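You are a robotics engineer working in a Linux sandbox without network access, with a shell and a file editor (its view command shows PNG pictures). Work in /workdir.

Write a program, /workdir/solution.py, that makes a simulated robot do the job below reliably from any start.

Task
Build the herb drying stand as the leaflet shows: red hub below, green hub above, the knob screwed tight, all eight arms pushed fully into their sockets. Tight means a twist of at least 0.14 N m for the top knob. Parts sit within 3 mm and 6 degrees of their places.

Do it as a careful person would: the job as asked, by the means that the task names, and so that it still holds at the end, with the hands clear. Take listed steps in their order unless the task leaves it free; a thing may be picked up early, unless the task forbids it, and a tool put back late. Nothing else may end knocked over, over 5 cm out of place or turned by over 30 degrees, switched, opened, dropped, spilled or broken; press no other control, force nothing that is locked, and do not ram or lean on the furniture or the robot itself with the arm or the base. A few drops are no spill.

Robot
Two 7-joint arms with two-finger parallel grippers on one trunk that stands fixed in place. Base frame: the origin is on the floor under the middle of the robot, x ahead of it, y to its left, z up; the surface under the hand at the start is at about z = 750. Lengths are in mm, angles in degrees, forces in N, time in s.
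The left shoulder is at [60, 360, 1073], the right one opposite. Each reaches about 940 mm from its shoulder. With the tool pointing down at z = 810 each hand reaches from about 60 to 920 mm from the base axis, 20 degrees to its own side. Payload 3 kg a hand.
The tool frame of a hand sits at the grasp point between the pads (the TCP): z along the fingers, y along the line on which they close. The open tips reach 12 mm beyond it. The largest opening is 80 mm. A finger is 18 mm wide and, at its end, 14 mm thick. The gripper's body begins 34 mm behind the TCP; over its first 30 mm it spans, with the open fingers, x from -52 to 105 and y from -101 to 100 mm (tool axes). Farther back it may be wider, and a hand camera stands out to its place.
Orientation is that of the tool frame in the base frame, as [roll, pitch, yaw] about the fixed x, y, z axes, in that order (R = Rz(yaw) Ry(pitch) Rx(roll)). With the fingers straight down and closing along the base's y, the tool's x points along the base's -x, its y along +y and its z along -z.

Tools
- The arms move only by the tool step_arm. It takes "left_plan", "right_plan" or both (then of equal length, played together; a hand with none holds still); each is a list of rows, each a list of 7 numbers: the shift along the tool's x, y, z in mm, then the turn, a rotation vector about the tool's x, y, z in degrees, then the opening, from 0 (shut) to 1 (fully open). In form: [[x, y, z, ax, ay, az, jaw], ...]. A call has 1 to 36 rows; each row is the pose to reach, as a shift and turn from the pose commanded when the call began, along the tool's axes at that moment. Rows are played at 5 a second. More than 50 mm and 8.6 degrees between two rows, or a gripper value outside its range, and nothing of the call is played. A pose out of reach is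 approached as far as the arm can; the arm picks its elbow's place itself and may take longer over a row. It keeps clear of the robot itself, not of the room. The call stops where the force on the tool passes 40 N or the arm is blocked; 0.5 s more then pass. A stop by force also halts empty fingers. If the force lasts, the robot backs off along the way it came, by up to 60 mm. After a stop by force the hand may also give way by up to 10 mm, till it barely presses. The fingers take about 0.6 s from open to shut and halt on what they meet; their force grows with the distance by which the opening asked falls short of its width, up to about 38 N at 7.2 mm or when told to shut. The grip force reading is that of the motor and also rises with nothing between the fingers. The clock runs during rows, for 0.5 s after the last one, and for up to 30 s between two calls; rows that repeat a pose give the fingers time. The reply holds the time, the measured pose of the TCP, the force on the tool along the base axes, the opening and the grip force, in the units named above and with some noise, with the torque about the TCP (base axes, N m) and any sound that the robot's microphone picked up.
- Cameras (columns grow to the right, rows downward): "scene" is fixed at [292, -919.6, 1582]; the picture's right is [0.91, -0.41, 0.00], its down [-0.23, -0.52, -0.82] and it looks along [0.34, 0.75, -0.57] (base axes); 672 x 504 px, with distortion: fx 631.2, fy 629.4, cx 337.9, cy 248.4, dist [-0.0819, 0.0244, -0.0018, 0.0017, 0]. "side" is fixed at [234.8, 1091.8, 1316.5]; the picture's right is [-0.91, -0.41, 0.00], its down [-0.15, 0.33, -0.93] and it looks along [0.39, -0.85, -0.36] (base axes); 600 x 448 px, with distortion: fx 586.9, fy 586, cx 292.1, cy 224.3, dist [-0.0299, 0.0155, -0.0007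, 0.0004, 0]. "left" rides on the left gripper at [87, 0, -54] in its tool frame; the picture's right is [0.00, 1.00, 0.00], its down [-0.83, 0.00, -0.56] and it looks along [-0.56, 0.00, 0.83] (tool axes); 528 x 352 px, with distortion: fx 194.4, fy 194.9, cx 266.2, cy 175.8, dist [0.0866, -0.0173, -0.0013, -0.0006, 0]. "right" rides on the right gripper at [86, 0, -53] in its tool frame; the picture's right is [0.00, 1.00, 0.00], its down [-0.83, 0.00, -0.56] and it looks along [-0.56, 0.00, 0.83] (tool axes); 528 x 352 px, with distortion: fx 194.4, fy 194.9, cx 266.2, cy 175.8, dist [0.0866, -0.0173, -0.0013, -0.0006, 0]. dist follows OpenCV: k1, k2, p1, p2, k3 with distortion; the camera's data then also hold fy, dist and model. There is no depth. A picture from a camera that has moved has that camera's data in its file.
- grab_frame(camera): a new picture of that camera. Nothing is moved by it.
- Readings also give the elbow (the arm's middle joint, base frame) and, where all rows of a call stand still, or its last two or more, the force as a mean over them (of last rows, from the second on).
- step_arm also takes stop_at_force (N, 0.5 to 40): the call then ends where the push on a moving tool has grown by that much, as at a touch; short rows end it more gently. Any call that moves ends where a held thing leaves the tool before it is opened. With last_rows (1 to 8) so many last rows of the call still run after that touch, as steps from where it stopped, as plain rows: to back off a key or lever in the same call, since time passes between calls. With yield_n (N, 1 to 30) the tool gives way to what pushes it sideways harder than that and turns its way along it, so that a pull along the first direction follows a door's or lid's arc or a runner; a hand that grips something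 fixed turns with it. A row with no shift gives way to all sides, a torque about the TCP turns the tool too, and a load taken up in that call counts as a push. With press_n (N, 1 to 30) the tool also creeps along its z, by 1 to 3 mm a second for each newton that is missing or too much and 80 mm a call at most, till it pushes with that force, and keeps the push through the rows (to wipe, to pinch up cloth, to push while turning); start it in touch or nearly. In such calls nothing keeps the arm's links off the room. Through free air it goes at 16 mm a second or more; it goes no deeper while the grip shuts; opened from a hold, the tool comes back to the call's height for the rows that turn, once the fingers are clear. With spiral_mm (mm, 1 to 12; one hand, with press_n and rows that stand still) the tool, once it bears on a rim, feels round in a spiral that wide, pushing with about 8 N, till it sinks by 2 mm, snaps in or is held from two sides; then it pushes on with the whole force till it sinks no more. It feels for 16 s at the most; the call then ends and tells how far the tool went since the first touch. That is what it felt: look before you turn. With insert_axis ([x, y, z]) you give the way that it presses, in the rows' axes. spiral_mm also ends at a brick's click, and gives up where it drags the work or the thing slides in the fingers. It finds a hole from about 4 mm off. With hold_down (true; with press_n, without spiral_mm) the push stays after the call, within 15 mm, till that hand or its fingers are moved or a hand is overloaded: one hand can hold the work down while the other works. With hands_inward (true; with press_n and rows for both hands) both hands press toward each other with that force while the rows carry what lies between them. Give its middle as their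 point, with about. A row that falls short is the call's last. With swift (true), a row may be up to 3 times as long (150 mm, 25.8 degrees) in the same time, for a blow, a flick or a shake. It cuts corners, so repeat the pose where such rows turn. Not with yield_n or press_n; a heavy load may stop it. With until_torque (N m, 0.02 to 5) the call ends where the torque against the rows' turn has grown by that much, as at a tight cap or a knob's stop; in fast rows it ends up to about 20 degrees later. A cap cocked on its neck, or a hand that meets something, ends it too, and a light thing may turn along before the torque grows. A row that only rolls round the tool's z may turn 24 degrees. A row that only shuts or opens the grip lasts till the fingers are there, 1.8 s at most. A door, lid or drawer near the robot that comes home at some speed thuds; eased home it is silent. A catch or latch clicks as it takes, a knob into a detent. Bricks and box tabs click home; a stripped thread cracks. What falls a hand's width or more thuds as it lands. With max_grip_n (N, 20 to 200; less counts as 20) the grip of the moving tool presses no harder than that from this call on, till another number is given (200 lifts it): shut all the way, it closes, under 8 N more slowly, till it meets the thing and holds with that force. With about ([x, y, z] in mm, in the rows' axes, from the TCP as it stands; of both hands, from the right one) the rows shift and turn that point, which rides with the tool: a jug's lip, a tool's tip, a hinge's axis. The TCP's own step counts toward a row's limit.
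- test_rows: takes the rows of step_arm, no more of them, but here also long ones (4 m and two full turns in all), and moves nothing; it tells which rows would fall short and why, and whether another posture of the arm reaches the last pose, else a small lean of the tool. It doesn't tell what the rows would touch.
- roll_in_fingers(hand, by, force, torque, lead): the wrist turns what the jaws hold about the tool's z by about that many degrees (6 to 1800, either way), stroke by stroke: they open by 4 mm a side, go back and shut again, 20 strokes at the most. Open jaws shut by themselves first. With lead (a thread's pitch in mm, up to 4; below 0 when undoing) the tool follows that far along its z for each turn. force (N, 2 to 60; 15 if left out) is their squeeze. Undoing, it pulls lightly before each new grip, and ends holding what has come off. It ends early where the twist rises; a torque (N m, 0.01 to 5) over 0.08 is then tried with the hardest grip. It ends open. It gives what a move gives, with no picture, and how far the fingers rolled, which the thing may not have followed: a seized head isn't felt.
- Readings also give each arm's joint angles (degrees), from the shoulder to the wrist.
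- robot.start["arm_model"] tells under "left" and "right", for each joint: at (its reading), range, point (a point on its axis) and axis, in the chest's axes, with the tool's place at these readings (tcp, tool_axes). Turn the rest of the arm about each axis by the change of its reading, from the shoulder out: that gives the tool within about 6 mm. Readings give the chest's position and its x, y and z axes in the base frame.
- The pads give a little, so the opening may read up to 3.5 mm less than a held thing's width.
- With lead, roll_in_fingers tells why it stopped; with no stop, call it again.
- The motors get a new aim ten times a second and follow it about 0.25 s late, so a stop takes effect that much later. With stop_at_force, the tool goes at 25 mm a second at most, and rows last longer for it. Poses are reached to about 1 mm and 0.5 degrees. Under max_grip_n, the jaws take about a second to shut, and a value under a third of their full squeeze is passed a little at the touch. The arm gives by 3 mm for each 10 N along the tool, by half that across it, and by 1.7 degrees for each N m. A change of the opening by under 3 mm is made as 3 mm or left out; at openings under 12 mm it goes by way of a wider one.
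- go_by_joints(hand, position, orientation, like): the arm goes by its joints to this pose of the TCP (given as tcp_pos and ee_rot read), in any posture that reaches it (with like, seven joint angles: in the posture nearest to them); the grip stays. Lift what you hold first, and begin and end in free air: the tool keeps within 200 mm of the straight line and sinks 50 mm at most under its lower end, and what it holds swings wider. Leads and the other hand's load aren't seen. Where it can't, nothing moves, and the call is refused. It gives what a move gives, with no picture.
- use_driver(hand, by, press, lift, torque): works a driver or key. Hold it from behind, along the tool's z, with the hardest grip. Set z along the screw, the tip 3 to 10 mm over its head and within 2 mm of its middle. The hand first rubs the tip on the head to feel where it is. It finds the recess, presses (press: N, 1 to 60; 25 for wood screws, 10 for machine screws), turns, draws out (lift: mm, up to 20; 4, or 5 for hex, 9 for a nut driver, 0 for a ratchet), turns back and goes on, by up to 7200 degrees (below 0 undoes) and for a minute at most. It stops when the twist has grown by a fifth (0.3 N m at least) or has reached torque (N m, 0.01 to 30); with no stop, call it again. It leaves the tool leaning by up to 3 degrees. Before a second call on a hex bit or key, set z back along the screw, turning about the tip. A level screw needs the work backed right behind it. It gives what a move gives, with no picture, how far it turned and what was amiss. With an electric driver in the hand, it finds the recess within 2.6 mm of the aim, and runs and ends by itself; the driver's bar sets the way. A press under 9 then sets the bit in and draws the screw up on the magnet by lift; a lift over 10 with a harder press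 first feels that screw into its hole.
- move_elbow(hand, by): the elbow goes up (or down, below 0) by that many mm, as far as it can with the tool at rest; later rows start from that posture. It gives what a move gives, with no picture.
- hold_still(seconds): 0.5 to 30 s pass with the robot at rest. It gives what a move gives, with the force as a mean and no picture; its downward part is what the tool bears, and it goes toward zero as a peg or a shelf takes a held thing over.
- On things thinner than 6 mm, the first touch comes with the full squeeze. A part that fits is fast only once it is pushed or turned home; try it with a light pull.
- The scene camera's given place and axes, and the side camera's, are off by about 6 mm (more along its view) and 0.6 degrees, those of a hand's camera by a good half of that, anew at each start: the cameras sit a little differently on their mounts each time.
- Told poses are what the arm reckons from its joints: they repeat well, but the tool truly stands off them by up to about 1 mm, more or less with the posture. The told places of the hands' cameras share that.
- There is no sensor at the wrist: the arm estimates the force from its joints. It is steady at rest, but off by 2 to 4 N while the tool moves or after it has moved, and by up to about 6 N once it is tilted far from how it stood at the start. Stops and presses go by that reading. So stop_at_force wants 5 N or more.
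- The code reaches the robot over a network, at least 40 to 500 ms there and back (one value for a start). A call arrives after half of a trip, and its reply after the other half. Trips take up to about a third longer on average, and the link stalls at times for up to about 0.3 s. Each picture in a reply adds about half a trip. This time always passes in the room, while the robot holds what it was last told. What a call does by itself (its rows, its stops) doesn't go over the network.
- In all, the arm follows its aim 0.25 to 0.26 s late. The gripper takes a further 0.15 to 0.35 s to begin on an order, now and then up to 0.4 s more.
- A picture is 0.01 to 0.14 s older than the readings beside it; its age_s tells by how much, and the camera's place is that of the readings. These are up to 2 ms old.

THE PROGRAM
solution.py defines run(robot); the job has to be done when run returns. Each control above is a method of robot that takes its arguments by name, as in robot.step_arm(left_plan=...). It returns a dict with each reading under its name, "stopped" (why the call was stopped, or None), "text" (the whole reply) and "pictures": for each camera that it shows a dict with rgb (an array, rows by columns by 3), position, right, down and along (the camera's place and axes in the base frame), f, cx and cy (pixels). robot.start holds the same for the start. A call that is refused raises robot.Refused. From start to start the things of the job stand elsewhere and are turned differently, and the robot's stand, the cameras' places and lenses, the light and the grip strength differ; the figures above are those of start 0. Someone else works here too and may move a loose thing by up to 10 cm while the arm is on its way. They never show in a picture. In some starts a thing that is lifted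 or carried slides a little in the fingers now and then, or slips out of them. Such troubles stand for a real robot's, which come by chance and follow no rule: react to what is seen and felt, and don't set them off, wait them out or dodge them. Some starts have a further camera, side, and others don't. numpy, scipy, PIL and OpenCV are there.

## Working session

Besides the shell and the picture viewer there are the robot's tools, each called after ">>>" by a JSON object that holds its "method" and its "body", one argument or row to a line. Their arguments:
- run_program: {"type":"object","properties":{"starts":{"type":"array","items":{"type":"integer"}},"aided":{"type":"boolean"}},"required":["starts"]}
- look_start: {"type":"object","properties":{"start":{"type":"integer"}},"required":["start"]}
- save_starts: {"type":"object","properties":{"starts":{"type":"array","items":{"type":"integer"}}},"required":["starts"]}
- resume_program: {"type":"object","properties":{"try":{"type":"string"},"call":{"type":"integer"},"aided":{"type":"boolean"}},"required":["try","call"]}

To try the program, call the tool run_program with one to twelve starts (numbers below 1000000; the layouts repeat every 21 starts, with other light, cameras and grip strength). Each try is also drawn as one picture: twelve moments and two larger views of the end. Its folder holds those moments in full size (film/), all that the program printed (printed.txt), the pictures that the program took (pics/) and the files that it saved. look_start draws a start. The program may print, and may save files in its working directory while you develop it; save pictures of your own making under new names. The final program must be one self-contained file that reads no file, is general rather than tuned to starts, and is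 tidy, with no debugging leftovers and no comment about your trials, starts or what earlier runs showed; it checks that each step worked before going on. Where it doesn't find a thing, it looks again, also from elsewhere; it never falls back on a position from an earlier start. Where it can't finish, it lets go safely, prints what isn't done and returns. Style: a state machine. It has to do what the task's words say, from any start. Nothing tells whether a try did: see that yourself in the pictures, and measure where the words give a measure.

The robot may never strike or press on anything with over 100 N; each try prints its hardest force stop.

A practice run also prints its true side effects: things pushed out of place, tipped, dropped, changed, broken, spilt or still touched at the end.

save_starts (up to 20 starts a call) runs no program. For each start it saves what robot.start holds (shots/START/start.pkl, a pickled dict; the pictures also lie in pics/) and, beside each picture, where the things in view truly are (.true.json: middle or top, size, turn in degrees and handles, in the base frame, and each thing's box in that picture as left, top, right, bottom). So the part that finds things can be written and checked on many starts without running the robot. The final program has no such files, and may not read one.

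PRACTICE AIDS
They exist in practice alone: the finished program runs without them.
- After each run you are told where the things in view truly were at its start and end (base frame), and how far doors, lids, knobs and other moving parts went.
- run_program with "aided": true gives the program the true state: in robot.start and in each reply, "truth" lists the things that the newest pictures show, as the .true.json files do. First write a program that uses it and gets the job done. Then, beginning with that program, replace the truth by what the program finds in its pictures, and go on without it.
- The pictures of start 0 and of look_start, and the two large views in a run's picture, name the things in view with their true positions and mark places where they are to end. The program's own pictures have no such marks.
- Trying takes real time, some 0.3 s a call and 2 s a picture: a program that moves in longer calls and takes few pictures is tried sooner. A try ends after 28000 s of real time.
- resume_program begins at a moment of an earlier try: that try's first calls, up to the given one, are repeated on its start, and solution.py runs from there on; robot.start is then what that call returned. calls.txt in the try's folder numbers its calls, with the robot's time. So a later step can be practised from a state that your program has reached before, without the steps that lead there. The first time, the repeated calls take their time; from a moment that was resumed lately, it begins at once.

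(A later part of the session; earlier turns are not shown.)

```bash
cd /workdir && cat src/h_find.py src/i_plan.py src/j_bench.py
```

```text
# ----------------------------------------------------------------------------
# Finding things: the board by its mat, the parts by their colour and outline
# ----------------------------------------------------------------------------

TABLE_HEIGHT = 750.0
CELL = 2.0
LYING = turn(Y, -90)   # the axis level, x up
FINE_CLOUDS = {kind: shape.cloud(1.5) for kind, shape in SHAPES.items()}
ON_RESTS = {"post": 23.0, "arm": 14.0}   # how high the rests hold the long things' axes
RISE = {"foot": 6.0, "post": 20.0, "arm": 12.0}   # the height over the board at which a kind is looked for


class TopView:
    """A view laid out on a level plane around the pose T, as if seen from above."""

    def __init__(self, view, T, half, known=()):
        self.eye, self.T = view.eye[:3, 3], T
        u, v = np.meshgrid(*[np.arange(-h, h, CELL) for h in half], indexing="ij")
        self.points = apply(T, np.stack([u, v, 0 * u], -1))
        points = self.points.reshape(-1, 3)
        seen = apply(inverse(view.eye), points)
        pixels = view.project(seen)
        shown = (seen[:, 2] > 0.4 * np.linalg.norm(seen, axis=1)) & view.within(pixels, 2)
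        beyond = points[shown] + 40 * unit(points[shown] - self.eye)
        shown[shown] = ~behind(self.eye, beyond, view.hands + list(known), view.tools, 2.0)
        self.shown = shown.reshape(u.shape)
        self.rgb = view.sample(pixels.reshape(*u.shape, 2))

    def share(self, colour, unseen=0.0):
        return np.where(self.shown, likeness(self.rgb, colour), unseen).astype(np.float32)

    def response(self, share, kind, T):
        """How well the colour shares fit the outline that a thing at T would show, with its middle over each cell."""
        back = inverse(self.T)
        eye, points = apply(back, self.eye), apply(back @ T, FINE_CLOUDS[kind])
        flat = eye + (points - eye) * eye[2] / (eye[2] - points[:, 2:])
        cells = np.round((flat - apply(back @ T, MIDDLE[kind] * Z))[:, :2] / CELL).astype(int)
        reach = np.abs(cells).max(0) + 5
        inner = np.zeros(2 * reach + 1, np.uint8)
        inner[tuple((cells + reach).T)] = 1
        outer = cv2.dilate(inner, np.ones((7, 7))) - inner
        inner = cv2.erode(inner, np.ones((2, 2)))
        return cv2.filter2D(share, -1, inner / inner.sum() - outer / outer.sum(), borderType=cv2.BORDER_CONSTANT)

    def best_place(self, share, kind, T, near):
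        """The best response within the cells near, and T shifted to that place."""
        response = np.where(near, self.response(share, kind, T), -1)
        place = self.points[np.unravel_index(response.argmax(), near.shape)]
        return float(response.max()), shift(*(place - apply(T, MIDDLE[kind] * Z))[:2]) @ T


def find_board(views):
    """The board whose mat the views show, or None."""
    tops = [TopView(view, shift(750, 0, TABLE_HEIGHT + Board.THICKNESS), (400, 850)) for view in views]
    mat = sum(top.share("mat") for top in tops) / np.maximum(sum(top.shown * 1 for top in tops), 1) > 0.45
    mat = cv2.morphologyEx(mat.astype(np.uint8), cv2.MORPH_OPEN, np.ones((9, 9)))
    count, labels, stats, _ = cv2.connectedComponentsWithStats(mat)
    if count < 2 or stats[1:, cv2.CC_STAT_AREA].max() * CELL ** 2 < 5e4:
        return None
    points = tops[0].points[labels == 1 + stats[1:, cv2.CC_STAT_AREA].argmax()]
    boxes = [(turn(Z, yaw), np.percentile(apply(turn(Z, -yaw), points[::7]), (0.5, 99.5), axis=0)) for yaw in np.arange(-30, 30, 0.5)]
    T, (low, high) = min(boxes, key=lambda box: np.prod(np.diff(box[1], axis=0)[0, :2]))
    return Board(T @ pose((low + high) / 2), (high - low)[:2] / 2 * 1.01 + Board.RIM)


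@lru_cache(maxsize=None)
def ways_to_lie(kind):
    """For each way in which a thing may rest on level ground: its poses at all headings, the middle over the origin."""
    def lying(tilt, height, period, step):
        T = shift(z=height) @ tilt @ shift(z=-MIDDLE[kind])
        return [turn(Z, yaw) @ T for yaw in np.arange(0, period, step)]

    if kind in HUBS:
        return [lying(HERE, 13, 90, 7.5), lying(DOWN, 13, 90, 7.5)]
    if kind == "spacer":
        return [[HERE], lying(LYING, 15, 180, 15)]
    if kind == "knob":
        return [[HERE], lying(LYING, 14, 360, 20)]
    if kind == "post":
        return [lying(LYING, height, 360, 4) for height in (ON_RESTS[kind], 15)]
    if kind == "arm":
        return [lying(LYING, height, 180, 5) for height in (ON_RESTS[kind], 6)]
    return [[HERE]]


def spot(view, board, kind, known, count):
    """Places in a view that look like a kind of thing: for each a score and the poses that it may have there."""
    top = TopView(view, board.T @ shift(x=20, z=RISE.get(kind, 14.0)), board.half + (55, 35), known)
    share = top.share(SHAPES[kind].colour, 0.2)
    if SHAPES[kind].colour == "wood":
        ground = top.eye + (top.points - top.eye) * (top.eye[2] - board.top) / (top.eye[2] - top.T[2, 3])
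        share *= board.inside(ground) > Board.RIM + 2
    ways = ways_to_lie(kind)
    under = pose((*top.eye[:2], board.top), board.T[:3, :3])
    long = kind in ON_RESTS
    rough = np.array([top.response(share, kind, under @ T) for T in ways[0]])
    peaks, found = rough.max(0), []
    for _ in range(count):
        cell = np.unravel_index(peaks.argmax(), peaks.shape)
        if peaks[cell] < 0.12:
            break
        place = top.points[cell]
        near = np.linalg.norm(top.points - place, axis=-1) < 20
        ground = pose((*place[:2], board.height(place)), board.T[:3, :3])
        likely = np.argsort(-rough[:, near].max(1))[:6]
        groups = [[ground @ T for T in (np.array(way)[likely] if long else way)] for way in ways]
        if kind in HUBS and abs(board.inside(place) + 8) < 25:
            groups += [[over_edge(board, T, tilt) for T in groups[0]] for tilt in (10, 20)]
        options = [max((top.best_place(share, kind, T, near) for T in group), key=first) for group in groups]
        score, T = max(options, key=first)
        found.append((score, [option for rating, option in options if rating > score - 0.15]))
        covered = cKDTree(apply(T, CLOUDS[kind])[:, :2]).query(top.points[..., :2], distance_upper_bound=18)[0] < 18
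        peaks[near | covered] = 0
    return found


def over_edge(board, T, tilt):
    """A hub's pose, tilted as it would be with one side on the board's nearest edge and the other on the table."""
    middle = apply(T, MIDDLE["red"] * Z)
    local = apply(inverse(board.T), middle)[:2]
    k = np.argmin(board.half - np.abs(local))
    outward = board.T[:3, k] * np.sign(local[k])
    return pose((*middle[:2], board.top + 3.5 + 0.28 * tilt)) @ turn(np.cross(Z, outward), tilt) @ pose(-middle) @ T


def recognise(view, board, kind, known, count=2):
    """The things of a kind that a view shows apart from the known ones, as (rating, body), the best first."""
    found = []
    for score, poses in spot(view, board, kind, known, count):
        if score < 0.25:
            continue
        rolls = (0, 30, 60) if kind == "post" else (0,)
        bodies = [Body(kind, T @ turn(Z, roll)) for T in poses for roll in rolls]
        matches = [measure([view], resting(body, board, 4), known, 3) - 0.03 * (k // len(rolls) > 0) for k, body in enumerate(bodies)]
        if max(matches) > 0.5:
            found.append((score + max(matches), bodies[int(np.argmax(matches))]))
    return sorted(found, key=first, reverse=True)


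def resting(body, board, doubt):
    """A body at rest, free to be measured: it may be off by doubt mm along the ground.

    If it is near to lying flat, it is taken to do so."""
    axis, middle = body.T[:3, 2], body.middle
    rise, tilt = 2.5, 4.0
    for way in ways_to_lie(body.kind):
        height = board.height(middle) + apply(way[0], MIDDLE[body.kind] * Z)[2]
        if abs(angle(axis, Z) - angle(way[0][:3, 2], Z)) < 4 and abs(middle[2] - height) < 3.5:
            level = axis * (Z if abs(axis[2]) > 0.7 else X + Y)
            body.T = frame((*middle[:2], height), level, body.T[:3, 0]) @ shift(z=-MIDDLE[body.kind])
            rise, tilt = 0.5, 0.5
    roll, yaw = 12 if body.kind == "post" else tilt, 2 if body.kind in ON_RESTS else 5
    return Free([body], [doubt, doubt, rise, roll, tilt, yaw], frame(body.middle, Z, body.T[:3, 2] + 1e-3 * X))


# ----------------------------------------------------------------------------
# Planning: which hand holds a thing where, so that it can be both taken and put in place
# ----------------------------------------------------------------------------

APPROACH, LIFT = 45.0, 50.0


class Grasp(NamedTuple):
    T: np.ndarray        # the tool's pose in the thing's frame
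    width: float         # what the opening reads when the thing is held
    cost: float

    @property
    def opening(self):
        return self.width + 18


@lru_cache(maxsize=None)
def grasps(kind):
    """The ways in which a thing can be held."""
    def around(base, width, leans, cost, yaws=range(0, 360, 15), depth=0.0):
        """Across base's z, with the hand leaning away from that axis."""
        return [Grasp(base @ turn(Z, yaw) @ turn(Y, sign * lean) @ DOWN @ shift(z=-depth), width, cost(lean))
                for yaw, lean in product(yaws, leans) for sign in (1, -1)[:1 + (lean > 0)]]

    if kind in HUBS:
        notches = np.arange(0, 360, 90) + 45 * (kind == "red")
        found = around(shift(z=12), 42.8, np.arange(0, 38, 7.5), lambda lean: (lean / 32) ** 4, notches, 5)
        for k in range(4):
            found += around(socket(kind, k) @ shift(z=-8), 17.6, range(30, 101, 10), lambda lean: 1.2 + ((lean - 60) / 50) ** 2, depth=2)
        return found
    if kind == "spacer":
        return around(shift(z=20), 29.4, range(0, 76, 15), lambda lean: (lean / 70) ** 2)
    if kind == "knob":
        return around(shift(z=18), 27.9, range(0, 76, 15), lambda lean: (lean / 50) ** 2)
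    if kind == "foot":
        return around(shift(z=32), 41.7, range(0, 22, 7), lambda lean: (lean / 30) ** 2)
    if kind == "post":
        return around(shift(z=88), 21.6, range(55, 106, 10), lambda lean: ((lean - 85) / 35) ** 2)
    return [grasp for z, depth in product((50, 65, 80, 95), (3, 7.3)) for grasp in
            around(shift(z=z), 11.1, range(50, 111, 10), lambda lean: ((lean - 85) / 40) ** 2 + ((z - 70) / 35) ** 2 + 2 * (depth > 5), depth=depth)]


def relabelled(body):
    """The poses that a thing can as well be said to have."""
    ends = [HERE]
    if body.kind in ("spacer", "arm"):
        ends.append(shift(z=2 * MIDDLE[body.kind]) @ turn(X, 180))
    T = body.T
    if body.kind in ("spacer", "knob", "arm") and abs(T[2, 2]) < 0.9:
        T = frame(T[:3, 3], T[:3, 2], Z)
    return [T @ end for end in ends]


class Goal(NamedTuple):
    """Where a thing is let go, the pose from which it goes straight there, and what speaks against this choice."""
    T: np.ndarray
    before: np.ndarray
    cost: float = 0.0


class Plan(NamedTuple):
    cost: float
    side: str
    T: np.ndarray        # the thing's pose before it is taken
    grasp: Grasp
    goal: Goal


class Reach:
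    """What it costs a hand to stand at tool poses."""

    def __init__(self, space):
        self.space, self.known = space, {}

    def __call__(self, T, opening):
        key = opening, *np.round(T[:3, 1:].ravel() * np.tile((50, 50, 1), 3)).astype(int)
            self.known[key] = self.rate(T, opening)

    def rate(self, T, opening):
        if T[2, 2] > 0.3 or np.linalg.norm(apply(T, -HAND_LENGTH * Z) - self.space.link.shoulder) > 810:
            return np.inf, None
        strain, joints = self.space.link.easiest(T)
        gap = self.space.hand_gap(T, opening) if joints is not None else 0
        if gap < 1 or self.space.arm_gap(joints) < 0:
            return np.inf, None
        return strain + 2 * ramp(gap, 4, 1), joints

    def along(self, poses, opening):
        """The greatest cost on straight ways through the poses."""
        return max(self(T, opening)[0] for A, B in zip(poses, poses[1:]) for T in [A] + line(A, B, 16))


def best_goal(reach, grasp, goals, start, limit=np.inf):
    """The cost and the goal to which a thing in this grasp is best taken from the posture start."""
    options = []
    for goal in goals:
        if goal.cost < limit:
            cost, joints = reach(goal.T @ grasp.T, grasp.opening)
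            if joints is not None:
                options.append((cost, goal.cost + np.sum(((joints - start) / 220) ** 2), goal))
    best = limit, None
    for cost, extra, goal in sorted(options, key=lambda option: option[0] + option[1]):
        if cost + extra >= best[0]:
            break
        T = goal.T @ grasp.T
        cost = extra + (cost + reach.along([goal.before @ grasp.T, T, T @ shift(z=-APPROACH)], grasp.opening)) / 2
        if cost < best[0]:
            best = cost, goal
    return best


def make_plan(bench, body, goals, lift=LIFT * Z, avoid=()):
    """The easiest way for a hand to take a thing to one of the goals, or None; avoid lists tool poses that failed."""
    best = Plan(np.inf, None, None, None, None)
    for side in sorted(SIDES, key=lambda side: -SIGN[side] * body.middle[1]):
        taking, carrying = Reach(bench.space(side, visits=[])), Reach(bench.space(side, body, visits=[]))
        options = []
        for T, grasp in product(relabelled(body), grasps(body.kind)):
            tool = T @ grasp.T
            if grasp.cost < best.cost and (tool[2, 2] < -0.45 or tool[2, 3] > bench.board.top + 60):
                cost = grasp.cost + sum(2 * np.exp(-np.sum((between(tool, other) / 15) ** 2)) for other in avoid)
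                options.append((cost + taking(tool, grasp.opening)[0], cost, T, grasp))
        for least, cost, T, grasp in sorted(options, key=first):
            if least >= best.cost:
                break
            tool = T @ grasp.T
            rest, goal = best_goal(carrying, grasp, goals, taking(tool, grasp.opening)[1], best.cost - least)
            if goal is not None:
                worst = max(taking.along([tool @ shift(z=-APPROACH), tool], grasp.opening),
                            carrying.along([tool, pose(lift) @ tool], grasp.width))
                best = min(best, Plan((least + cost + worst) / 2 + rest, side, T, grasp, goal), key=first)
    return best if best.side else None


class Joint(NamedTuple):
    """How a part goes on its host, down its own z."""
    host: str
    seat: np.ndarray     # the part's place in the host's frame
    entry: float         # how far above that place the two meet
    headings: int        # in how many ways it fits round its axis
    releases: tuple      # how far above its place it may be let go; below floor it is pushed home
    floor: float = 0.0   # how far above its place it comes to rest


def on_post(kind):
    return shift(z=SEAT[kind] - SEAT["post"])


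def in_socket(hub, k):
    return Joint(hub, socket(hub, k) @ shift(z=-SOCKET_DEPTH), SOCKET_DEPTH, 24, (-2,))


JOINTS = {"post": Joint("foot", shift(z=SEAT["post"]), 22.0, 4, (-1,)),
          "red": Joint("post", on_post("red"), POST_TOP - on_post("red")[2, 3], 4, (1, 12, 24, 36, 50)),
          "spacer": Joint("post", on_post("spacer"), POST_TOP - on_post("spacer")[2, 3], 24, (1, 12, 24)),
          "green": Joint("post", on_post("green"), POST_TOP - on_post("green")[2, 3], 4, (1,)),
          "knob": Joint("green", shift(z=SEAT["knob"] - SEAT["green"]), 12.0, 24, (6.0,), 7.1),
          **{f"{hub} arm {k + 1}": in_socket(hub, k) for hub in HUBS for k in range(4)}}
HOVER = 5.0


def kind_of(name):
    return "arm" if "arm" in name else name


def seat_goals(joint, host):
    """The ways in which a part can be put on its host at the pose host."""
    seats = [host @ joint.seat @ turn(Z, 360 * k / joint.headings) for k in range(joint.headings)]
    return [Goal(T @ shift(z=release), T @ shift(z=joint.entry + HOVER + 25), max(release, 0) / 30)
            for T in seats for release in joint.releases]


# ----------------------------------------------------------------------------
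# The bench: what is where, and getting about on it
# ----------------------------------------------------------------------------

KIT = {"foot": 1, "red": 1, "green": 1, "spacer": 1, "knob": 1, "post": 1, "arm": 8}
REST_PLACES = {"arm": (20, 110), "post": (10, 175)}
HEADROOM = 25.0
GOOD, FAIR = 0.8, 0.55   # shares of a thing's edges that must be found


class Trouble(Exception):
    """A step did not go as it should."""


def pieces(link, start, goal):
    """Postures up to goal, so near each other that the tool goes about straight between them."""
    middle = (start + goal) / 2
    a, m, b = link.forward(np.array([start, middle, goal]))[2][:, :3, 3]
    if np.linalg.norm(m - (a + b) / 2) < 40:
        return [goal]
    return pieces(link, start, middle) + pieces(link, middle, goal)


def from_above(slant, slack):
    """A wish to look down at about that many degrees from the vertical."""
    return lambda way, tool: ((angle(way, Z) - slant) / slack) ** 2


class Bench:
    def __init__(self, robot):
        self.rig = Rig(robot)
        self.board = Board(shift(700, 0, TABLE_HEIGHT + Board.THICKNESS), (200, 450))   # the area to search at first
        self.things = []
        self.stand = {}       # the parts that are in their places, by the name of their joint
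        self.looks = 0

    def bodies(self, *skip):
        return [body for body in self.things if body not in skip]

    def loose(self, kind):
        return [body for body in self.things if body.kind == kind and body not in self.stand.values()]

    def riders(self, name):
        """The parts that sit on a part of the stand, directly or on others."""
        names = [other for other in self.stand if other in JOINTS and JOINTS[other].host == name]
        return [body for other in names for body in [self.stand[other]] + self.riders(other)]

    def nearer_hand(self, point):
        return min(SIDES, key=lambda side: np.linalg.norm(point - self.rig.links[side].shoulder))

    def space(self, side, *skip, visits=None, headroom=0.0):
        visits = [self.rig.tools[OTHER[side]]] if visits is None else visits
        return Space(self.rig, self.board, side, self.bodies(*skip), visits, headroom)

    # Moving through free air

    def travel(self, side, T, joints=None):
        rig, link = self.rig, self.rig.links[side]
        if joints is None:
            joints = link.easiest(T, rig.joints[side], 0.12)[1]
        way = None if joints is None else self.space(side, headroom=HEADROOM).route(rig.joints[side], joints, rig.widths[side])
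        if way is None:
            raise Trouble(f"no free way for the {side} hand")
        stops = [rig.joints[side]]
        for goal in way:
            stops += pieces(link, stops[-1], goal)
        for q in stops[1:]:
            try:
                stopped = rig.swing_to(side, T if q is joints else link.forward(q)[2][0], q)
            except rig.robot.Refused as refusal:
                stopped = str(refusal)
            if stopped:
                raise Trouble(f"the {side} arm did not get through: {stopped}")

    def park(self, side):
        T = shift(480, 420 * SIGN[side], self.board.top + 270) @ turn(Z, -60 * SIGN[side]) @ DOWN
        if np.linalg.norm(self.rig.tools[side][:3, 3] - T[:3, 3]) > 30:
            self.travel(side, T)

    def watch(self, side, points, wish, distance=(105, 170), skip=(), visits=()):
        """Takes a hand to where its camera sees the points well, clear of the other's visits, and a picture there."""
        self.looks += 1
        if self.rig.openings[side] < FULL_OPENING - 5:
            self.rig.grip({side: FULL_OPENING})
        space = self.space(side, visits=[self.rig.tools[OTHER[side]], *visits], headroom=HEADROOM)
        found = vantage(self.rig, space, side, points, self.bodies(*skip), wish, distance, self.looks)
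        if found is None:
            raise Trouble(f"no place for the {side} hand to look from")
        self.travel(side, *found)
        return self.rig.look(side)

    def watch_alone(self, points, wish, side=None, **options):
        side = side or self.nearer_hand(points.mean(0))
        self.park(OTHER[side])
        return self.watch(side, points, wish, **options)

    # Finding out where things are

    def overview(self):
        """Pictures from above of the board's three thirds."""
        x, y = self.board.half
        for middle in (0.64 * y, 0, -0.64 * y):
            patch = [(u, middle + v, 15) for u in np.linspace(-x, x + 40, 5) for v in np.linspace(-y, y, 5) * 0.36]
            yield self.watch_alone(apply(self.board.T, patch), from_above(0, 18), distance=(250, 320))

    def take_stock(self, views, kinds):
        """Adds the things of these kinds that the views show and that are not yet known."""
        for kind in kinds:
            missing = KIT[kind] - sum(body.kind == kind for body in self.things)
            found = [option for view in views if missing for option in recognise(view, self.board, kind, self.things, missing + 1)]
            for _, body in sorted(found, key=first, reverse=True):
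                taken = cKDTree(np.vstack([apply(b.T, CLOUDS[b.kind]) for b in self.things if b.kind != "rest"] + [FAR_AWAY]))
                if missing and np.mean(taken.query(apply(body.T, CLOUDS[kind]))[0] < 8) < 0.3:
                    self.things.append(body)
                    missing -= 1

    def mark_rests(self, body):
        """Notes the blocks under a long thing that lies higher than the board."""
        if body.kind in ON_RESTS and abs(body.middle[2] - self.board.top - ON_RESTS[body.kind]) < 2.5:
            for z in REST_PLACES[body.kind]:
                rest = Body("rest", frame((*apply(body.T, z * Z)[:2], self.board.top + ON_RESTS["arm"]), body.T[:3, 2], Z))
                same = [b for b in self.loose("rest") if np.linalg.norm(b.middle - rest.middle) < 35]
                self.things = self.bodies(*same) + [rest]

    def calibrate(self, side, foot, far_views):
        """Measures how a hand's camera really sits on its mount, from several sides of the foot."""
        rig, views, places = self.rig, [], []
        points = apply(foot.T, CLOUDS["foot"][::9])

        def unlike_before(way, tool):
            turned = [np.linalg.norm(between(view.tools[side], tool)[3:]) for view in views]
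            apart = [angle(way, view.eye[:3, 3] - foot.middle) for view in views]
            return from_above(30, 25)(way, tool) + 4 * np.sum(np.exp(-np.square(turned) / 70 ** 2) + np.exp(-np.square(apart) / 30 ** 2))

        for _ in range(8):
            view = self.watch_alone(points, unlike_before, side, distance=(135, 190), skip=[foot])
            seen = Body("foot", foot.T)
            free = Free([seen], [8, 8, 5, 0.5, 0.5, 20])
            fit([view], [free], self.bodies(foot), spans=(16, 12, 8, 6))
            if measure([view], free, self.bodies(foot)) > FAIR:
                views.append(view)
                places.append(seen.T[:3, 3])
            if len(views) == 5:
                break
        else:
            raise Trouble(f"the {side} camera does not see the foot well")
        rows = np.vstack([np.hstack([np.eye(3), -view.eye[:3, :3]]) for view in views] + [np.eye(6)[3:] / 6])
        solution = np.linalg.lstsq(rows, np.r_[np.ravel(places), 0, 0, 0], rcond=None)[0]
        rig.mounts[side] = rig.mounts[side] @ pose(solution[3:])
        foot.T = pose((*solution[:2], self.board.top), seen.T[:3, :3])
        far_views = [view for view in far_views if view.side == side]
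        fit(views, [resting(foot, self.board, 3)], self.things, told_mount=rig.told_mounts[side])
        free = [resting(body, self.board, 4) for body in [foot] + self.bodies(foot) if body.kind not in ("rest", "knob")]
        fit(views + far_views, free, self.things, (6, 6, 4, 3, 2, 2), rig.told_mounts[side])
        if min(free[0].match([k]) for k in range(len(views))) < FAIR:
            rig.mounts[side] = rig.told_mounts[side]
            raise Trouble(f"the {side} camera's pictures of the foot disagree")

    def locate(self, kind, body=None):
        """A loose thing of a kind (body, if that is still to be found), measured from near, and the view of it."""
        for _ in range(5):
            if body is None and not self.loose(kind):
                for view in self.overview():
                    self.take_stock([view], [kind])
                    if self.loose(kind):
                        break
            if not self.loose(kind):
                continue
            body = body or self.loose(kind)[0]
            believed, others = body.middle, self.bodies(body)
            near = (150, 200) if kind == "post" else (115, 170)
            view = self.watch_alone(apply(body.T, CLOUDS[kind][::7]), from_above(20, 25), distance=near, skip=[body])
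            match = measure([view], resting(body, self.board, 3), others)
            for _, seen in recognise(view, self.board, kind, others)[:1] if match < GOOD else ():
                rating = measure([view], resting(seen, self.board, 1), others)
                if rating > match + 0.03:
                    body.T, match = seen.T, rating
            if match < FAIR:
                self.things.remove(body)
                body = None
            elif np.linalg.norm(body.middle - believed) < 30:
                self.mark_rests(body)
                return body, view
        raise Trouble(f"the {kind} is not to be found")
```

```bash
cd /workdir && cat src/k_skills.py src/l_job.py
```

```text
# ----------------------------------------------------------------------------
# Handling the parts
# ----------------------------------------------------------------------------

FOOT_SHIFT, FOOT_TURN = 40.0, 19.0
TOUCH_FORCE = 10.0
SLIDE_SPREAD = (2.0, 0.7, 2.0, 1.5, 3.0, 1.5)       # how a held thing may sit otherwise than it was taken
HOST_SPREAD = {"foot": (1.5, 1.5, 0.5, 0.3, 0.3, 2), "post": (1.0, 1.0, 0.6, 0.7, 0.7, 2),
               "red": (2.0, 2.0, 0.8, 1.0, 1.0, 2), "green": (2.0, 2.0, 0.8, 1.0, 1.0, 2)}
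KNOB_TORQUE, KNOB_LEAD = 0.22, 1.2


class Handler(Bench):
    def __init__(self, robot):
        super().__init__(robot)
        self.held = None          # the thing in a hand
        self.grasp = None         # the grasp that was chosen for it
        self.way_out = None       # the side of a hand that is in a tight place, and its pose outside when it holds a thing
        self.failed_grasps = []

    def move(self, side, T, pace, what, **options):
        """Takes a hand straight to T, and expects it to meet nothing."""
        stopped = self.rig.go({side: T}, pace, **options)
        if stopped or np.linalg.norm(between(T, self.rig.tools[side])[:3]) > 4:
            raise Trouble(f"the {side} hand was held up {what}: {stopped or 'out of reach'}")

    # Taking and leaving

    def take(self, body, plan, view):
        """Shuts a hand on a thing, after a second look at it from where the hand sets out."""
        rig, side = self.rig, plan.side
        body.T = plan.T
        self.park(OTHER[side])
        rig.grip({side: plan.grasp.opening})
        self.travel(side, body.T @ plan.grasp.T @ shift(z=-APPROACH))
        free = resting(body, self.board, 2) if body.middle[2] < self.board.top + 60 else Free([body], [1.5] * 6)
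        measure([view, rig.look(side)], free, self.things)
        if free.match([1]) < FAIR - 0.1:
            raise Trouble(f"the {body.kind} is no longer where it was")
        tool = body.T @ plan.grasp.T
        self.way_out, self.grasp = (side, None), plan.grasp
        self.failed_grasps.append(tool)
        self.move(side, tool @ shift(z=-14), 20, f"before the {body.kind}", stop_at_force=TOUCH_FORCE)
        self.move(side, tool, 7, f"at the {body.kind}", stop_at_force=TOUCH_FORCE)
        rig.grip({side: 0})
        if abs(rig.widths[side] - plan.grasp.width) > 3.5:
            raise Trouble(f"the fingers shut to {rig.widths[side]:.0f} mm on the {body.kind}")
        self.failed_grasps.pop()
        body.T, body.hand, self.held = inverse(plan.grasp.T), side, body

    def still_held(self):
        return self.rig.widths[self.held.hand] > self.grasp.width - 6

    def check_hold(self):
        """Looks how the thing sits in the fingers; gives that view."""
        body = self.held
        if not self.still_held():
            raise Trouble(f"the {body.kind} has slipped out of the fingers")
        view = self.rig.look(body.hand)
        if measure([view], Free([body], SLIDE_SPREAD, HERE), self.things) < FAIR:
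            if measure([view], Free([body], 3 * np.array(SLIDE_SPREAD), HERE), self.things, 30) < FAIR:
                raise Trouble(f"the {body.kind} is not clearly seen in the fingers")
        return view

    def pick_up(self, body, plan, view, lift=LIFT * Z):
        self.take(body, plan, view)
        self.move(plan.side, pose(lift) @ self.rig.tools[plan.side], 15, f"lifting the {body.kind}", stop_at_force=2 * TOUCH_FORCE)
        self.way_out = None
        self.check_hold()

    def let_go(self):
        """Opens the fingers and draws the hand back."""
        rig, body = self.rig, self.held
        side = body.hand
        body.T, body.hand, self.held = body.placed(rig.tools), None, None
        self.way_out = side, None
        rig.grip({side: self.grasp.opening})
        self.move(side, rig.tools[side] @ shift(z=-APPROACH), 15, f"leaving the {body.kind}")
        self.way_out = None

    def choose_goal(self, goals):
        """The best of the goals for the held thing as it sits in the fingers now, or None."""
        body = self.held
        grasp = self.grasp._replace(T=inverse(body.T))
        return best_goal(Reach(self.space(body.hand, body, visits=[])), grasp, goals, self.rig.joints[body.hand])[1]

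    # Places on the board

    def free_places(self, body):
        """Level poses on the mat with room around them, those near to the thing and to the robot first."""
        x, y = self.board.half - 45
        places = apply(self.board.T, [(u, v, 0) for u in np.arange(-x, x, 20) for v in np.arange(-y, y, 20)])
        others = cKDTree(np.vstack([apply(b.T, CLOUDS[b.kind]) for b in self.bodies(body) if b.hand is None])[:, :2])
        room = others.query(places[:, :2])[0]
        here = apply(body.placed(self.rig.tools), MIDDLE[body.kind] * Z)
        cost = np.linalg.norm(places - here, axis=1) / 3 + places[:, 0] - 3 * np.minimum(room, 90)
        chosen = []
        for k in np.argsort(cost):
            if room[k] > 45 and all(np.linalg.norm(places[k] - place) > 55 for place in chosen):
                chosen.append(places[k])
        return [pose(place, self.board.T[:3, :3]) for place in chosen[:8]]

    def board_goals(self, body, places, ways):
        """Goals for laying a thing down at the places."""
        tree = cKDTree(np.vstack([apply(b.T, CLOUDS[b.kind]) for b in self.bodies(body) if b.hand is None]))
        goals = []
        for (rank, place), way, yaw in product(enumerate(places), ways, range(0, 360, 30)):
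            T = shift(z=1) @ place @ turn(Z, yaw) @ way
            points = apply(T, CLOUDS[body.kind][::4])
            if tree.query(points)[0].min() > 12 and self.board.inside(points).min() > 5:
                goals.append(Goal(T, shift(z=LIFT) @ T, rank / 4))
        return goals

    def set_down(self, goals):
        body, side = self.held, self.held.hand
        goal = self.choose_goal(goals)
        if goal is None:
            raise Trouble(f"no place to lay the {body.kind} down")
        self.park(OTHER[side])
        self.travel(side, goal.before @ inverse(body.T))
        if not self.still_held():
            raise Trouble(f"the {body.kind} has slipped out of the fingers")
        self.way_out = side, self.rig.tools[side]
        self.rig.go({side: goal.T @ inverse(body.T)}, 10, stop_at_force=TOUCH_FORCE)
        self.let_go()

    # The foot

    def foot_goals(self, foot):
        """Poses a little nearer to the robot, turned so that no socket will point straight away from it."""
        side = "right" if foot.middle[1] < -125 else "left"
        turned = np.clip(wrap(SIGN[side] * FOOT_TURN - heading(foot.T[:3, 0]), 90), -FOOT_TURN, FOOT_TURN)
        others = cKDTree(np.vstack([apply(b.T, CLOUDS[b.kind]) for b in self.bodies(foot)])[:, :2])
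        goals = []
        for share, bearing in product((1, 0.75, 0.5, 0.25, 0), (0, 20, -20, 40, -40)):
            T = pose(-share * FOOT_SHIFT * turn(Z, bearing)[:3, 0]) @ foot.T @ turn(Z, turned)
            if share == 0 or others.query(np.linspace(foot.T[:2, 3], T[:2, 3], 5)[1:])[0].min() > 65:
                far = min(np.linalg.norm((T[:3, 3] - link.shoulder)[:2]) for link in self.rig.links.values())
                goals.append(Goal(T, foot.T, (T[0, 3] - foot.T[0, 3] + FOOT_SHIFT + max(far - 770, 0)) / 4))
        return goals

    def slide_foot(self):
        foot, view = self.locate("foot")
        plan = make_plan(self, foot, self.foot_goals(foot), lift=0 * Z, avoid=self.failed_grasps)
        if plan is None:
            raise Trouble("the foot is out of reach")
        step = inverse(plan.T) @ plan.goal.T
        self.take(foot, plan, view)
        self.move(plan.side, foot.placed(self.rig.tools) @ step @ plan.grasp.T, 5, "sliding the foot", swing=3)
        self.let_go()
        if measure([self.rig.look(plan.side)], resting(foot, self.board, 2), self.things) < FAIR:
            raise Trouble("the foot is not where it was left")
        self.stand["foot"] = foot

    # Joining a part to the stand

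    def host_free(self, name):
        host = self.stand[name]
        pivot = host.T @ shift(z={"foot": 0, "post": 11}.get(name, 13))
        return Free([host], HOST_SPREAD[name], pivot, self.riders(name))

    def height_over_seat(self, name, body):
        joint = JOINTS[name]
        return (inverse(self.stand[joint.host].T @ joint.seat) @ body.placed(self.rig.tools))[2, 3]

    def side_view(self, name, across):
        """The points about a joint that tell how it stands, and a wish to see them from the side, square to across."""
        joint = JOINTS[name]
        seat = self.stand[joint.host].T @ joint.seat
        low, high = (-20, ARM_LENGTH + 15) if kind_of(name) == "arm" else (joint.entry - 45, joint.entry + 35)
        points = apply(seat, [(x, y, z) for z in np.linspace(low, high, 6) for x, y in ((8, 0), (-4, 7), (-4, -7))])
        rise = 30 if name == "post" else 8

        def wish(way, tool):
            return 4 * (way @ across) ** 2 + ((90 - angle(way, seat[:3, 2]) - rise) / 30) ** 2
        return points, wish

    def gauge(self, name, views):
        """Measures the host and the held part together; gives the way across the joint that is least sure, and how sure."""
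        joint, tools = JOINTS[name], self.rig.tools
        free = [self.host_free(joint.host), Free([self.held], SLIDE_SPREAD, HERE)]
        variances = fit(views, free, self.things)[:12, :12]
        if min(f.match() for f in free) < FAIR:
            matches = [measure(views, f, self.things, 12) for f in free]
            if min(matches) < FAIR - 0.1:
                raise Trouble(f"the {joint.host} and the {self.held.kind} are not clearly seen together")
            variances = fit(views, free, self.things, (3, 2))[:12, :12]
        mouth = self.stand[joint.host].T @ joint.seat @ shift(z=joint.entry)
        lever = mouth[:3, :2].T @ np.hstack([-free[0].lever(mouth[:3, 3], tools), free[1].lever(mouth[:3, 3], tools)])
        doubts, ways = np.linalg.eigh(lever @ variances @ lever.T)
        return mouth[:3, :2] @ ways[:, 1], np.sqrt(doubts[1])

    def join(self, name, goal):
        """Brings the held part before its joint, lines it up by both cameras, and puts it in."""
        rig, body, joint = self.rig, self.held, JOINTS[name]
        side, helper, host = body.hand, OTHER[body.hand], self.stand[joint.host]
        release = (inverse(host.T @ joint.seat) @ goal.T)[2, 3]
        seat = inverse(host.T) @ goal.T @ shift(z=-release)

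        def tool_at(height):
            return host.T @ seat @ shift(z=height) @ inverse(body.T)

        self.park(helper)
        self.travel(side, goal.before @ inverse(body.T))
        self.gauge(name, [self.check_hold()])
        self.way_out = side, rig.tools[side]
        self.move(side, tool_at(joint.entry + HOVER + 3), 10, f"before the {joint.host}", stop_at_force=TOUCH_FORCE)
        views = [rig.look(side)]
        unsure, _ = self.gauge(name, views)
        visits = [tool_at(release), tool_at(release) @ shift(z=-APPROACH)]
        for _ in range(2):
            views.append(self.watch(helper, *self.side_view(name, unsure), skip=(host, body), visits=visits))
            unsure, doubt = self.gauge(name, views)
            if doubt < 0.25:
                break
        self.move(side, tool_at(joint.entry + HOVER - 3), 3, f"before the {joint.host}")
        self.gauge(name, views[1:-1] + [rig.look(helper), rig.look(side)])

        begun = joint.entry - (20 if joint.host == "post" else 7)
        for height in (begun, release) if begun > release else (release,):
            stopped = rig.go({side: tool_at(height)}, 3, rest=1, stop_at_force=TOUCH_FORCE)
            if not self.still_held():
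                raise Trouble(f"the {body.kind} has slipped out of the fingers")
            short = self.seen_height(name) - max(height, joint.floor)
            if short > (1.5 if height == release <= joint.floor else 3):
                raise Trouble(f"the {name} stays {short:.1f} mm short: {stopped or 'no force felt'}")
        self.let_go()
        self.confirm(name, body, seat, [rig.look(helper)])

    def seen_height(self, name):
        """How far over its place the held part stands by both cameras; what is believed stays as it is."""
        body = self.held
        free = [self.host_free(JOINTS[name].host), Free([body], SLIDE_SPREAD, HERE)]
        fit([self.rig.look(side) for side in SIDES], free, self.things, (10, 8, 6, 4, 3, 2))
        height = self.height_over_seat(name, body)
        for f in free:
            f.place(np.zeros(6))
        return height

    def confirm(self, name, body, seat, views):
        """Checks that a part that was let go sits in its place, and counts it to the stand."""
        joint = JOINTS[name]
        host = self.stand[joint.host]
        measure(views, self.host_free(joint.host), self.bodies(body))
        body.T = host.T @ seat @ shift(z=joint.floor)
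        tilt = 2.5 if body.kind == "arm" else 0.7
        free = Free([body], (0.5, 0.5, 2.0, tilt, tilt, 1.5), body.T @ shift(z=10))
        match = measure(views, free, self.things)
        height = self.height_over_seat(name, body) - joint.floor
        if match < FAIR or abs(height) > 2:
            raise Trouble(f"the {name} is not seen in its place (match {match:.2f}, {height:.1f} mm out)")
        self.stand[name] = body

    # The knob

    def screw_knob(self):
        """Rolls the knob until the twist has risen and the knob is seen down on the green hub."""
        rig, knob, green = self.rig, self.stand["knob"], self.stand["green"]
        grasp = grasps("knob")[0]
        options = []
        for side, yaw in product(SIDES, range(0, 360, 20)):
            T = frame(apply(knob.T @ grasp.T, 0 * Z), -Z, turn(Z, yaw)[:3, 0])
            cost, joints = Reach(self.space(side, knob, visits=[]))(T, FULL_OPENING)
            if joints is not None:
                options.append((cost + abs(joints[6] - (JOINT_LOW[6] + JOINT_HIGH[6]) / 2) / 60, side, T))
        if not options:
            raise Trouble("the knob cannot be reached from above")
        _, side, T = min(options, key=first)
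        self.park(OTHER[side])
        rig.grip({side: grasp.opening})
        self.travel(side, T @ shift(z=-APPROACH))
        self.way_out, self.grasp = (side, None), grasp
        upright = T[:3, :3]
        for _ in range(12):
            self.see_top(rig.look(side))
            height = self.height_over_seat("knob", knob)
            if "torque" in str(rig.reply["stopped"]) and height < 1.2:
                break
            self.move(side, pose(apply(knob.T @ grasp.T, 0 * Z), upright), 15, "at the knob", stop_at_force=TOUCH_FORCE)
            turns = float(np.clip(360 * height / KNOB_LEAD, 120, 720))
            rig.read(rig.robot.roll_in_fingers(hand=side, by=turns, torque=KNOB_TORQUE, lead=KNOB_LEAD))
        else:
            raise Trouble("the knob does not come tight")
        self.move(side, shift(z=APPROACH) @ rig.tools[side], 15, "leaving the knob")
        self.way_out = None

    def see_top(self, view):
        """Measures the green hub, and with it the whole stand, and the knob's height on it."""
        foot, green, knob = self.stand["foot"], self.stand["green"], self.stand["knob"]
        free = Free([green], (2, 2, 0.5, 0.7, 0.7, 4), green.T, self.bodies(green, *self.outside_stand()))
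        if measure([view], free, self.things) < GOOD:
            free.spread = np.array([3, 3, 0.5, 0.7, 0.7, 30])
            if measure([view], free, self.things, 30) < FAIR:
                raise Trouble("the green hub is not clearly seen under the knob")
        knob.T = green.T @ shift(z=(inverse(green.T) @ knob.T)[2, 3])
        if measure([view], Free([knob], (0.4, 0.4, 3, 0.5, 0.5, 0.1)), self.things, 8) < FAIR - 0.1:
            raise Trouble("the knob is not clearly seen on the post")

    def outside_stand(self):
        return self.bodies(*self.stand.values())


# ----------------------------------------------------------------------------
# The job, as a state machine: each state does its step, checks it and names the next state
# ----------------------------------------------------------------------------

MOST_TROUBLES = 6   # in one step


class Job(Handler):
    def __init__(self, robot):
        super().__init__(robot)
        self.far_views = []
        self.calibrated = set()
        self.gathered = False
        self.tight = False
        self.troubles = {}

    @property
    def next_part(self):
        return next((name for name in JOINTS if name not in self.stand), None)

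    def run(self):
        state = "survey"
        while state:
            try:
                state = getattr(self, state)()
            except Trouble as trouble:
                print(f"{state}: {trouble}")
                raise

    def choose(self):
        if len(self.calibrated) < len(SIDES):
            return "learn_cameras"
        if "foot" not in self.stand:
            return "place_foot"
        if not self.gathered:
            return "gather"
        if "knob" in self.stand and not self.tight:
            return "tighten"
        if self.next_part:
            return "put_in" if self.held else "fetch"
        return "finish"

    def survey(self):
        rig = self.rig
        views = [View(rig.robot.start["pictures"][s], s, dict(rig.tools), dict(rig.widths), rig.mounts) for s in SIDES]
        self.board = find_board(views) or self.board
        self.far_views = list(self.overview())
        self.board = find_board(self.far_views) or self.board
        self.take_stock(self.far_views, KIT)
        if not self.loose("foot"):
            raise Trouble("the foot is not to be found")
        return "choose"

    def learn_cameras(self):
        side = next(side for side in SIDES[::-1] if side not in self.calibrated)
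        self.calibrate(side, self.loose("foot")[0], self.far_views)
        self.calibrated.add(side)
        self.board = find_board(self.far_views) or self.board
        for body in self.bodies():
            self.mark_rests(body)
        return "choose"

    def place_foot(self):
        self.slide_foot()
        return "choose"

    def gather(self):
        """Brings nearer what could not be taken once the post stands."""
        post = Body("post", self.stand["foot"].T @ JOINTS["post"].seat)
        for name in ("red", "spacer", "green", "knob"):
            goals = seat_goals(JOINTS[name]._replace(seat=on_post(name)), post.T)
            for body in self.loose(name):
                self.things.append(post)
                plan = make_plan(self, body, goals) if body.middle[0] > post.T[0, 3] else True
                self.things.remove(post)
                if plan is None:
                    self.bring_near(*self.locate(name))
        self.gathered = True
        return "choose"

    def bring_near(self, body, view):
        goals = self.board_goals(body, self.free_places(body), ways_to_lie(body.kind)[0][:1])
        plan = make_plan(self, body, goals, avoid=self.failed_grasps)
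        if plan is None:
            raise Trouble(f"the {body.kind} lies where no hand can take it")
        self.pick_up(body, plan, view)
        self.set_down(goals)

    def fetch(self):
        name = self.next_part
        joint, kind = JOINTS[name], kind_of(name)
        goals = seat_goals(joint, self.stand[joint.host].T)
        choices = self.loose(kind)
        if len(choices) > 1:
            sides = [[b for b in choices if self.nearer_hand(b.middle) == side] for side in SIDES]
            plans = [(make_plan(self, body, goals), body) for group in sides for body in sorted(group, key=lambda b: -b.middle[0])[:1]]
            choices = [min(plans, key=lambda option: option[0].cost if option[0] else np.inf)[1]]
        body, view = self.locate(kind, *choices)
        plan = make_plan(self, body, goals, avoid=self.failed_grasps)
        if plan is None:
            self.bring_near(body, view)
            return "choose"
        self.pick_up(body, plan, view)
        return "put_in"

    def put_in(self):
        name = self.next_part
        joint = JOINTS[name]
        goal = self.choose_goal(seat_goals(joint, self.stand[joint.host].T))
        if goal is None:
            raise Trouble(f"the {name} cannot be put in as it is held")
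        self.join(name, goal)
        print(f"{name}: in place")
        return "choose"

    def tighten(self):
        self.screw_knob()
        self.tight = True
        print("knob: tight")
        return "choose"

    def finish(self):
        for side in SIDES:
            self.park(side)
        return None


def run(robot):
    Job(robot).run()
```

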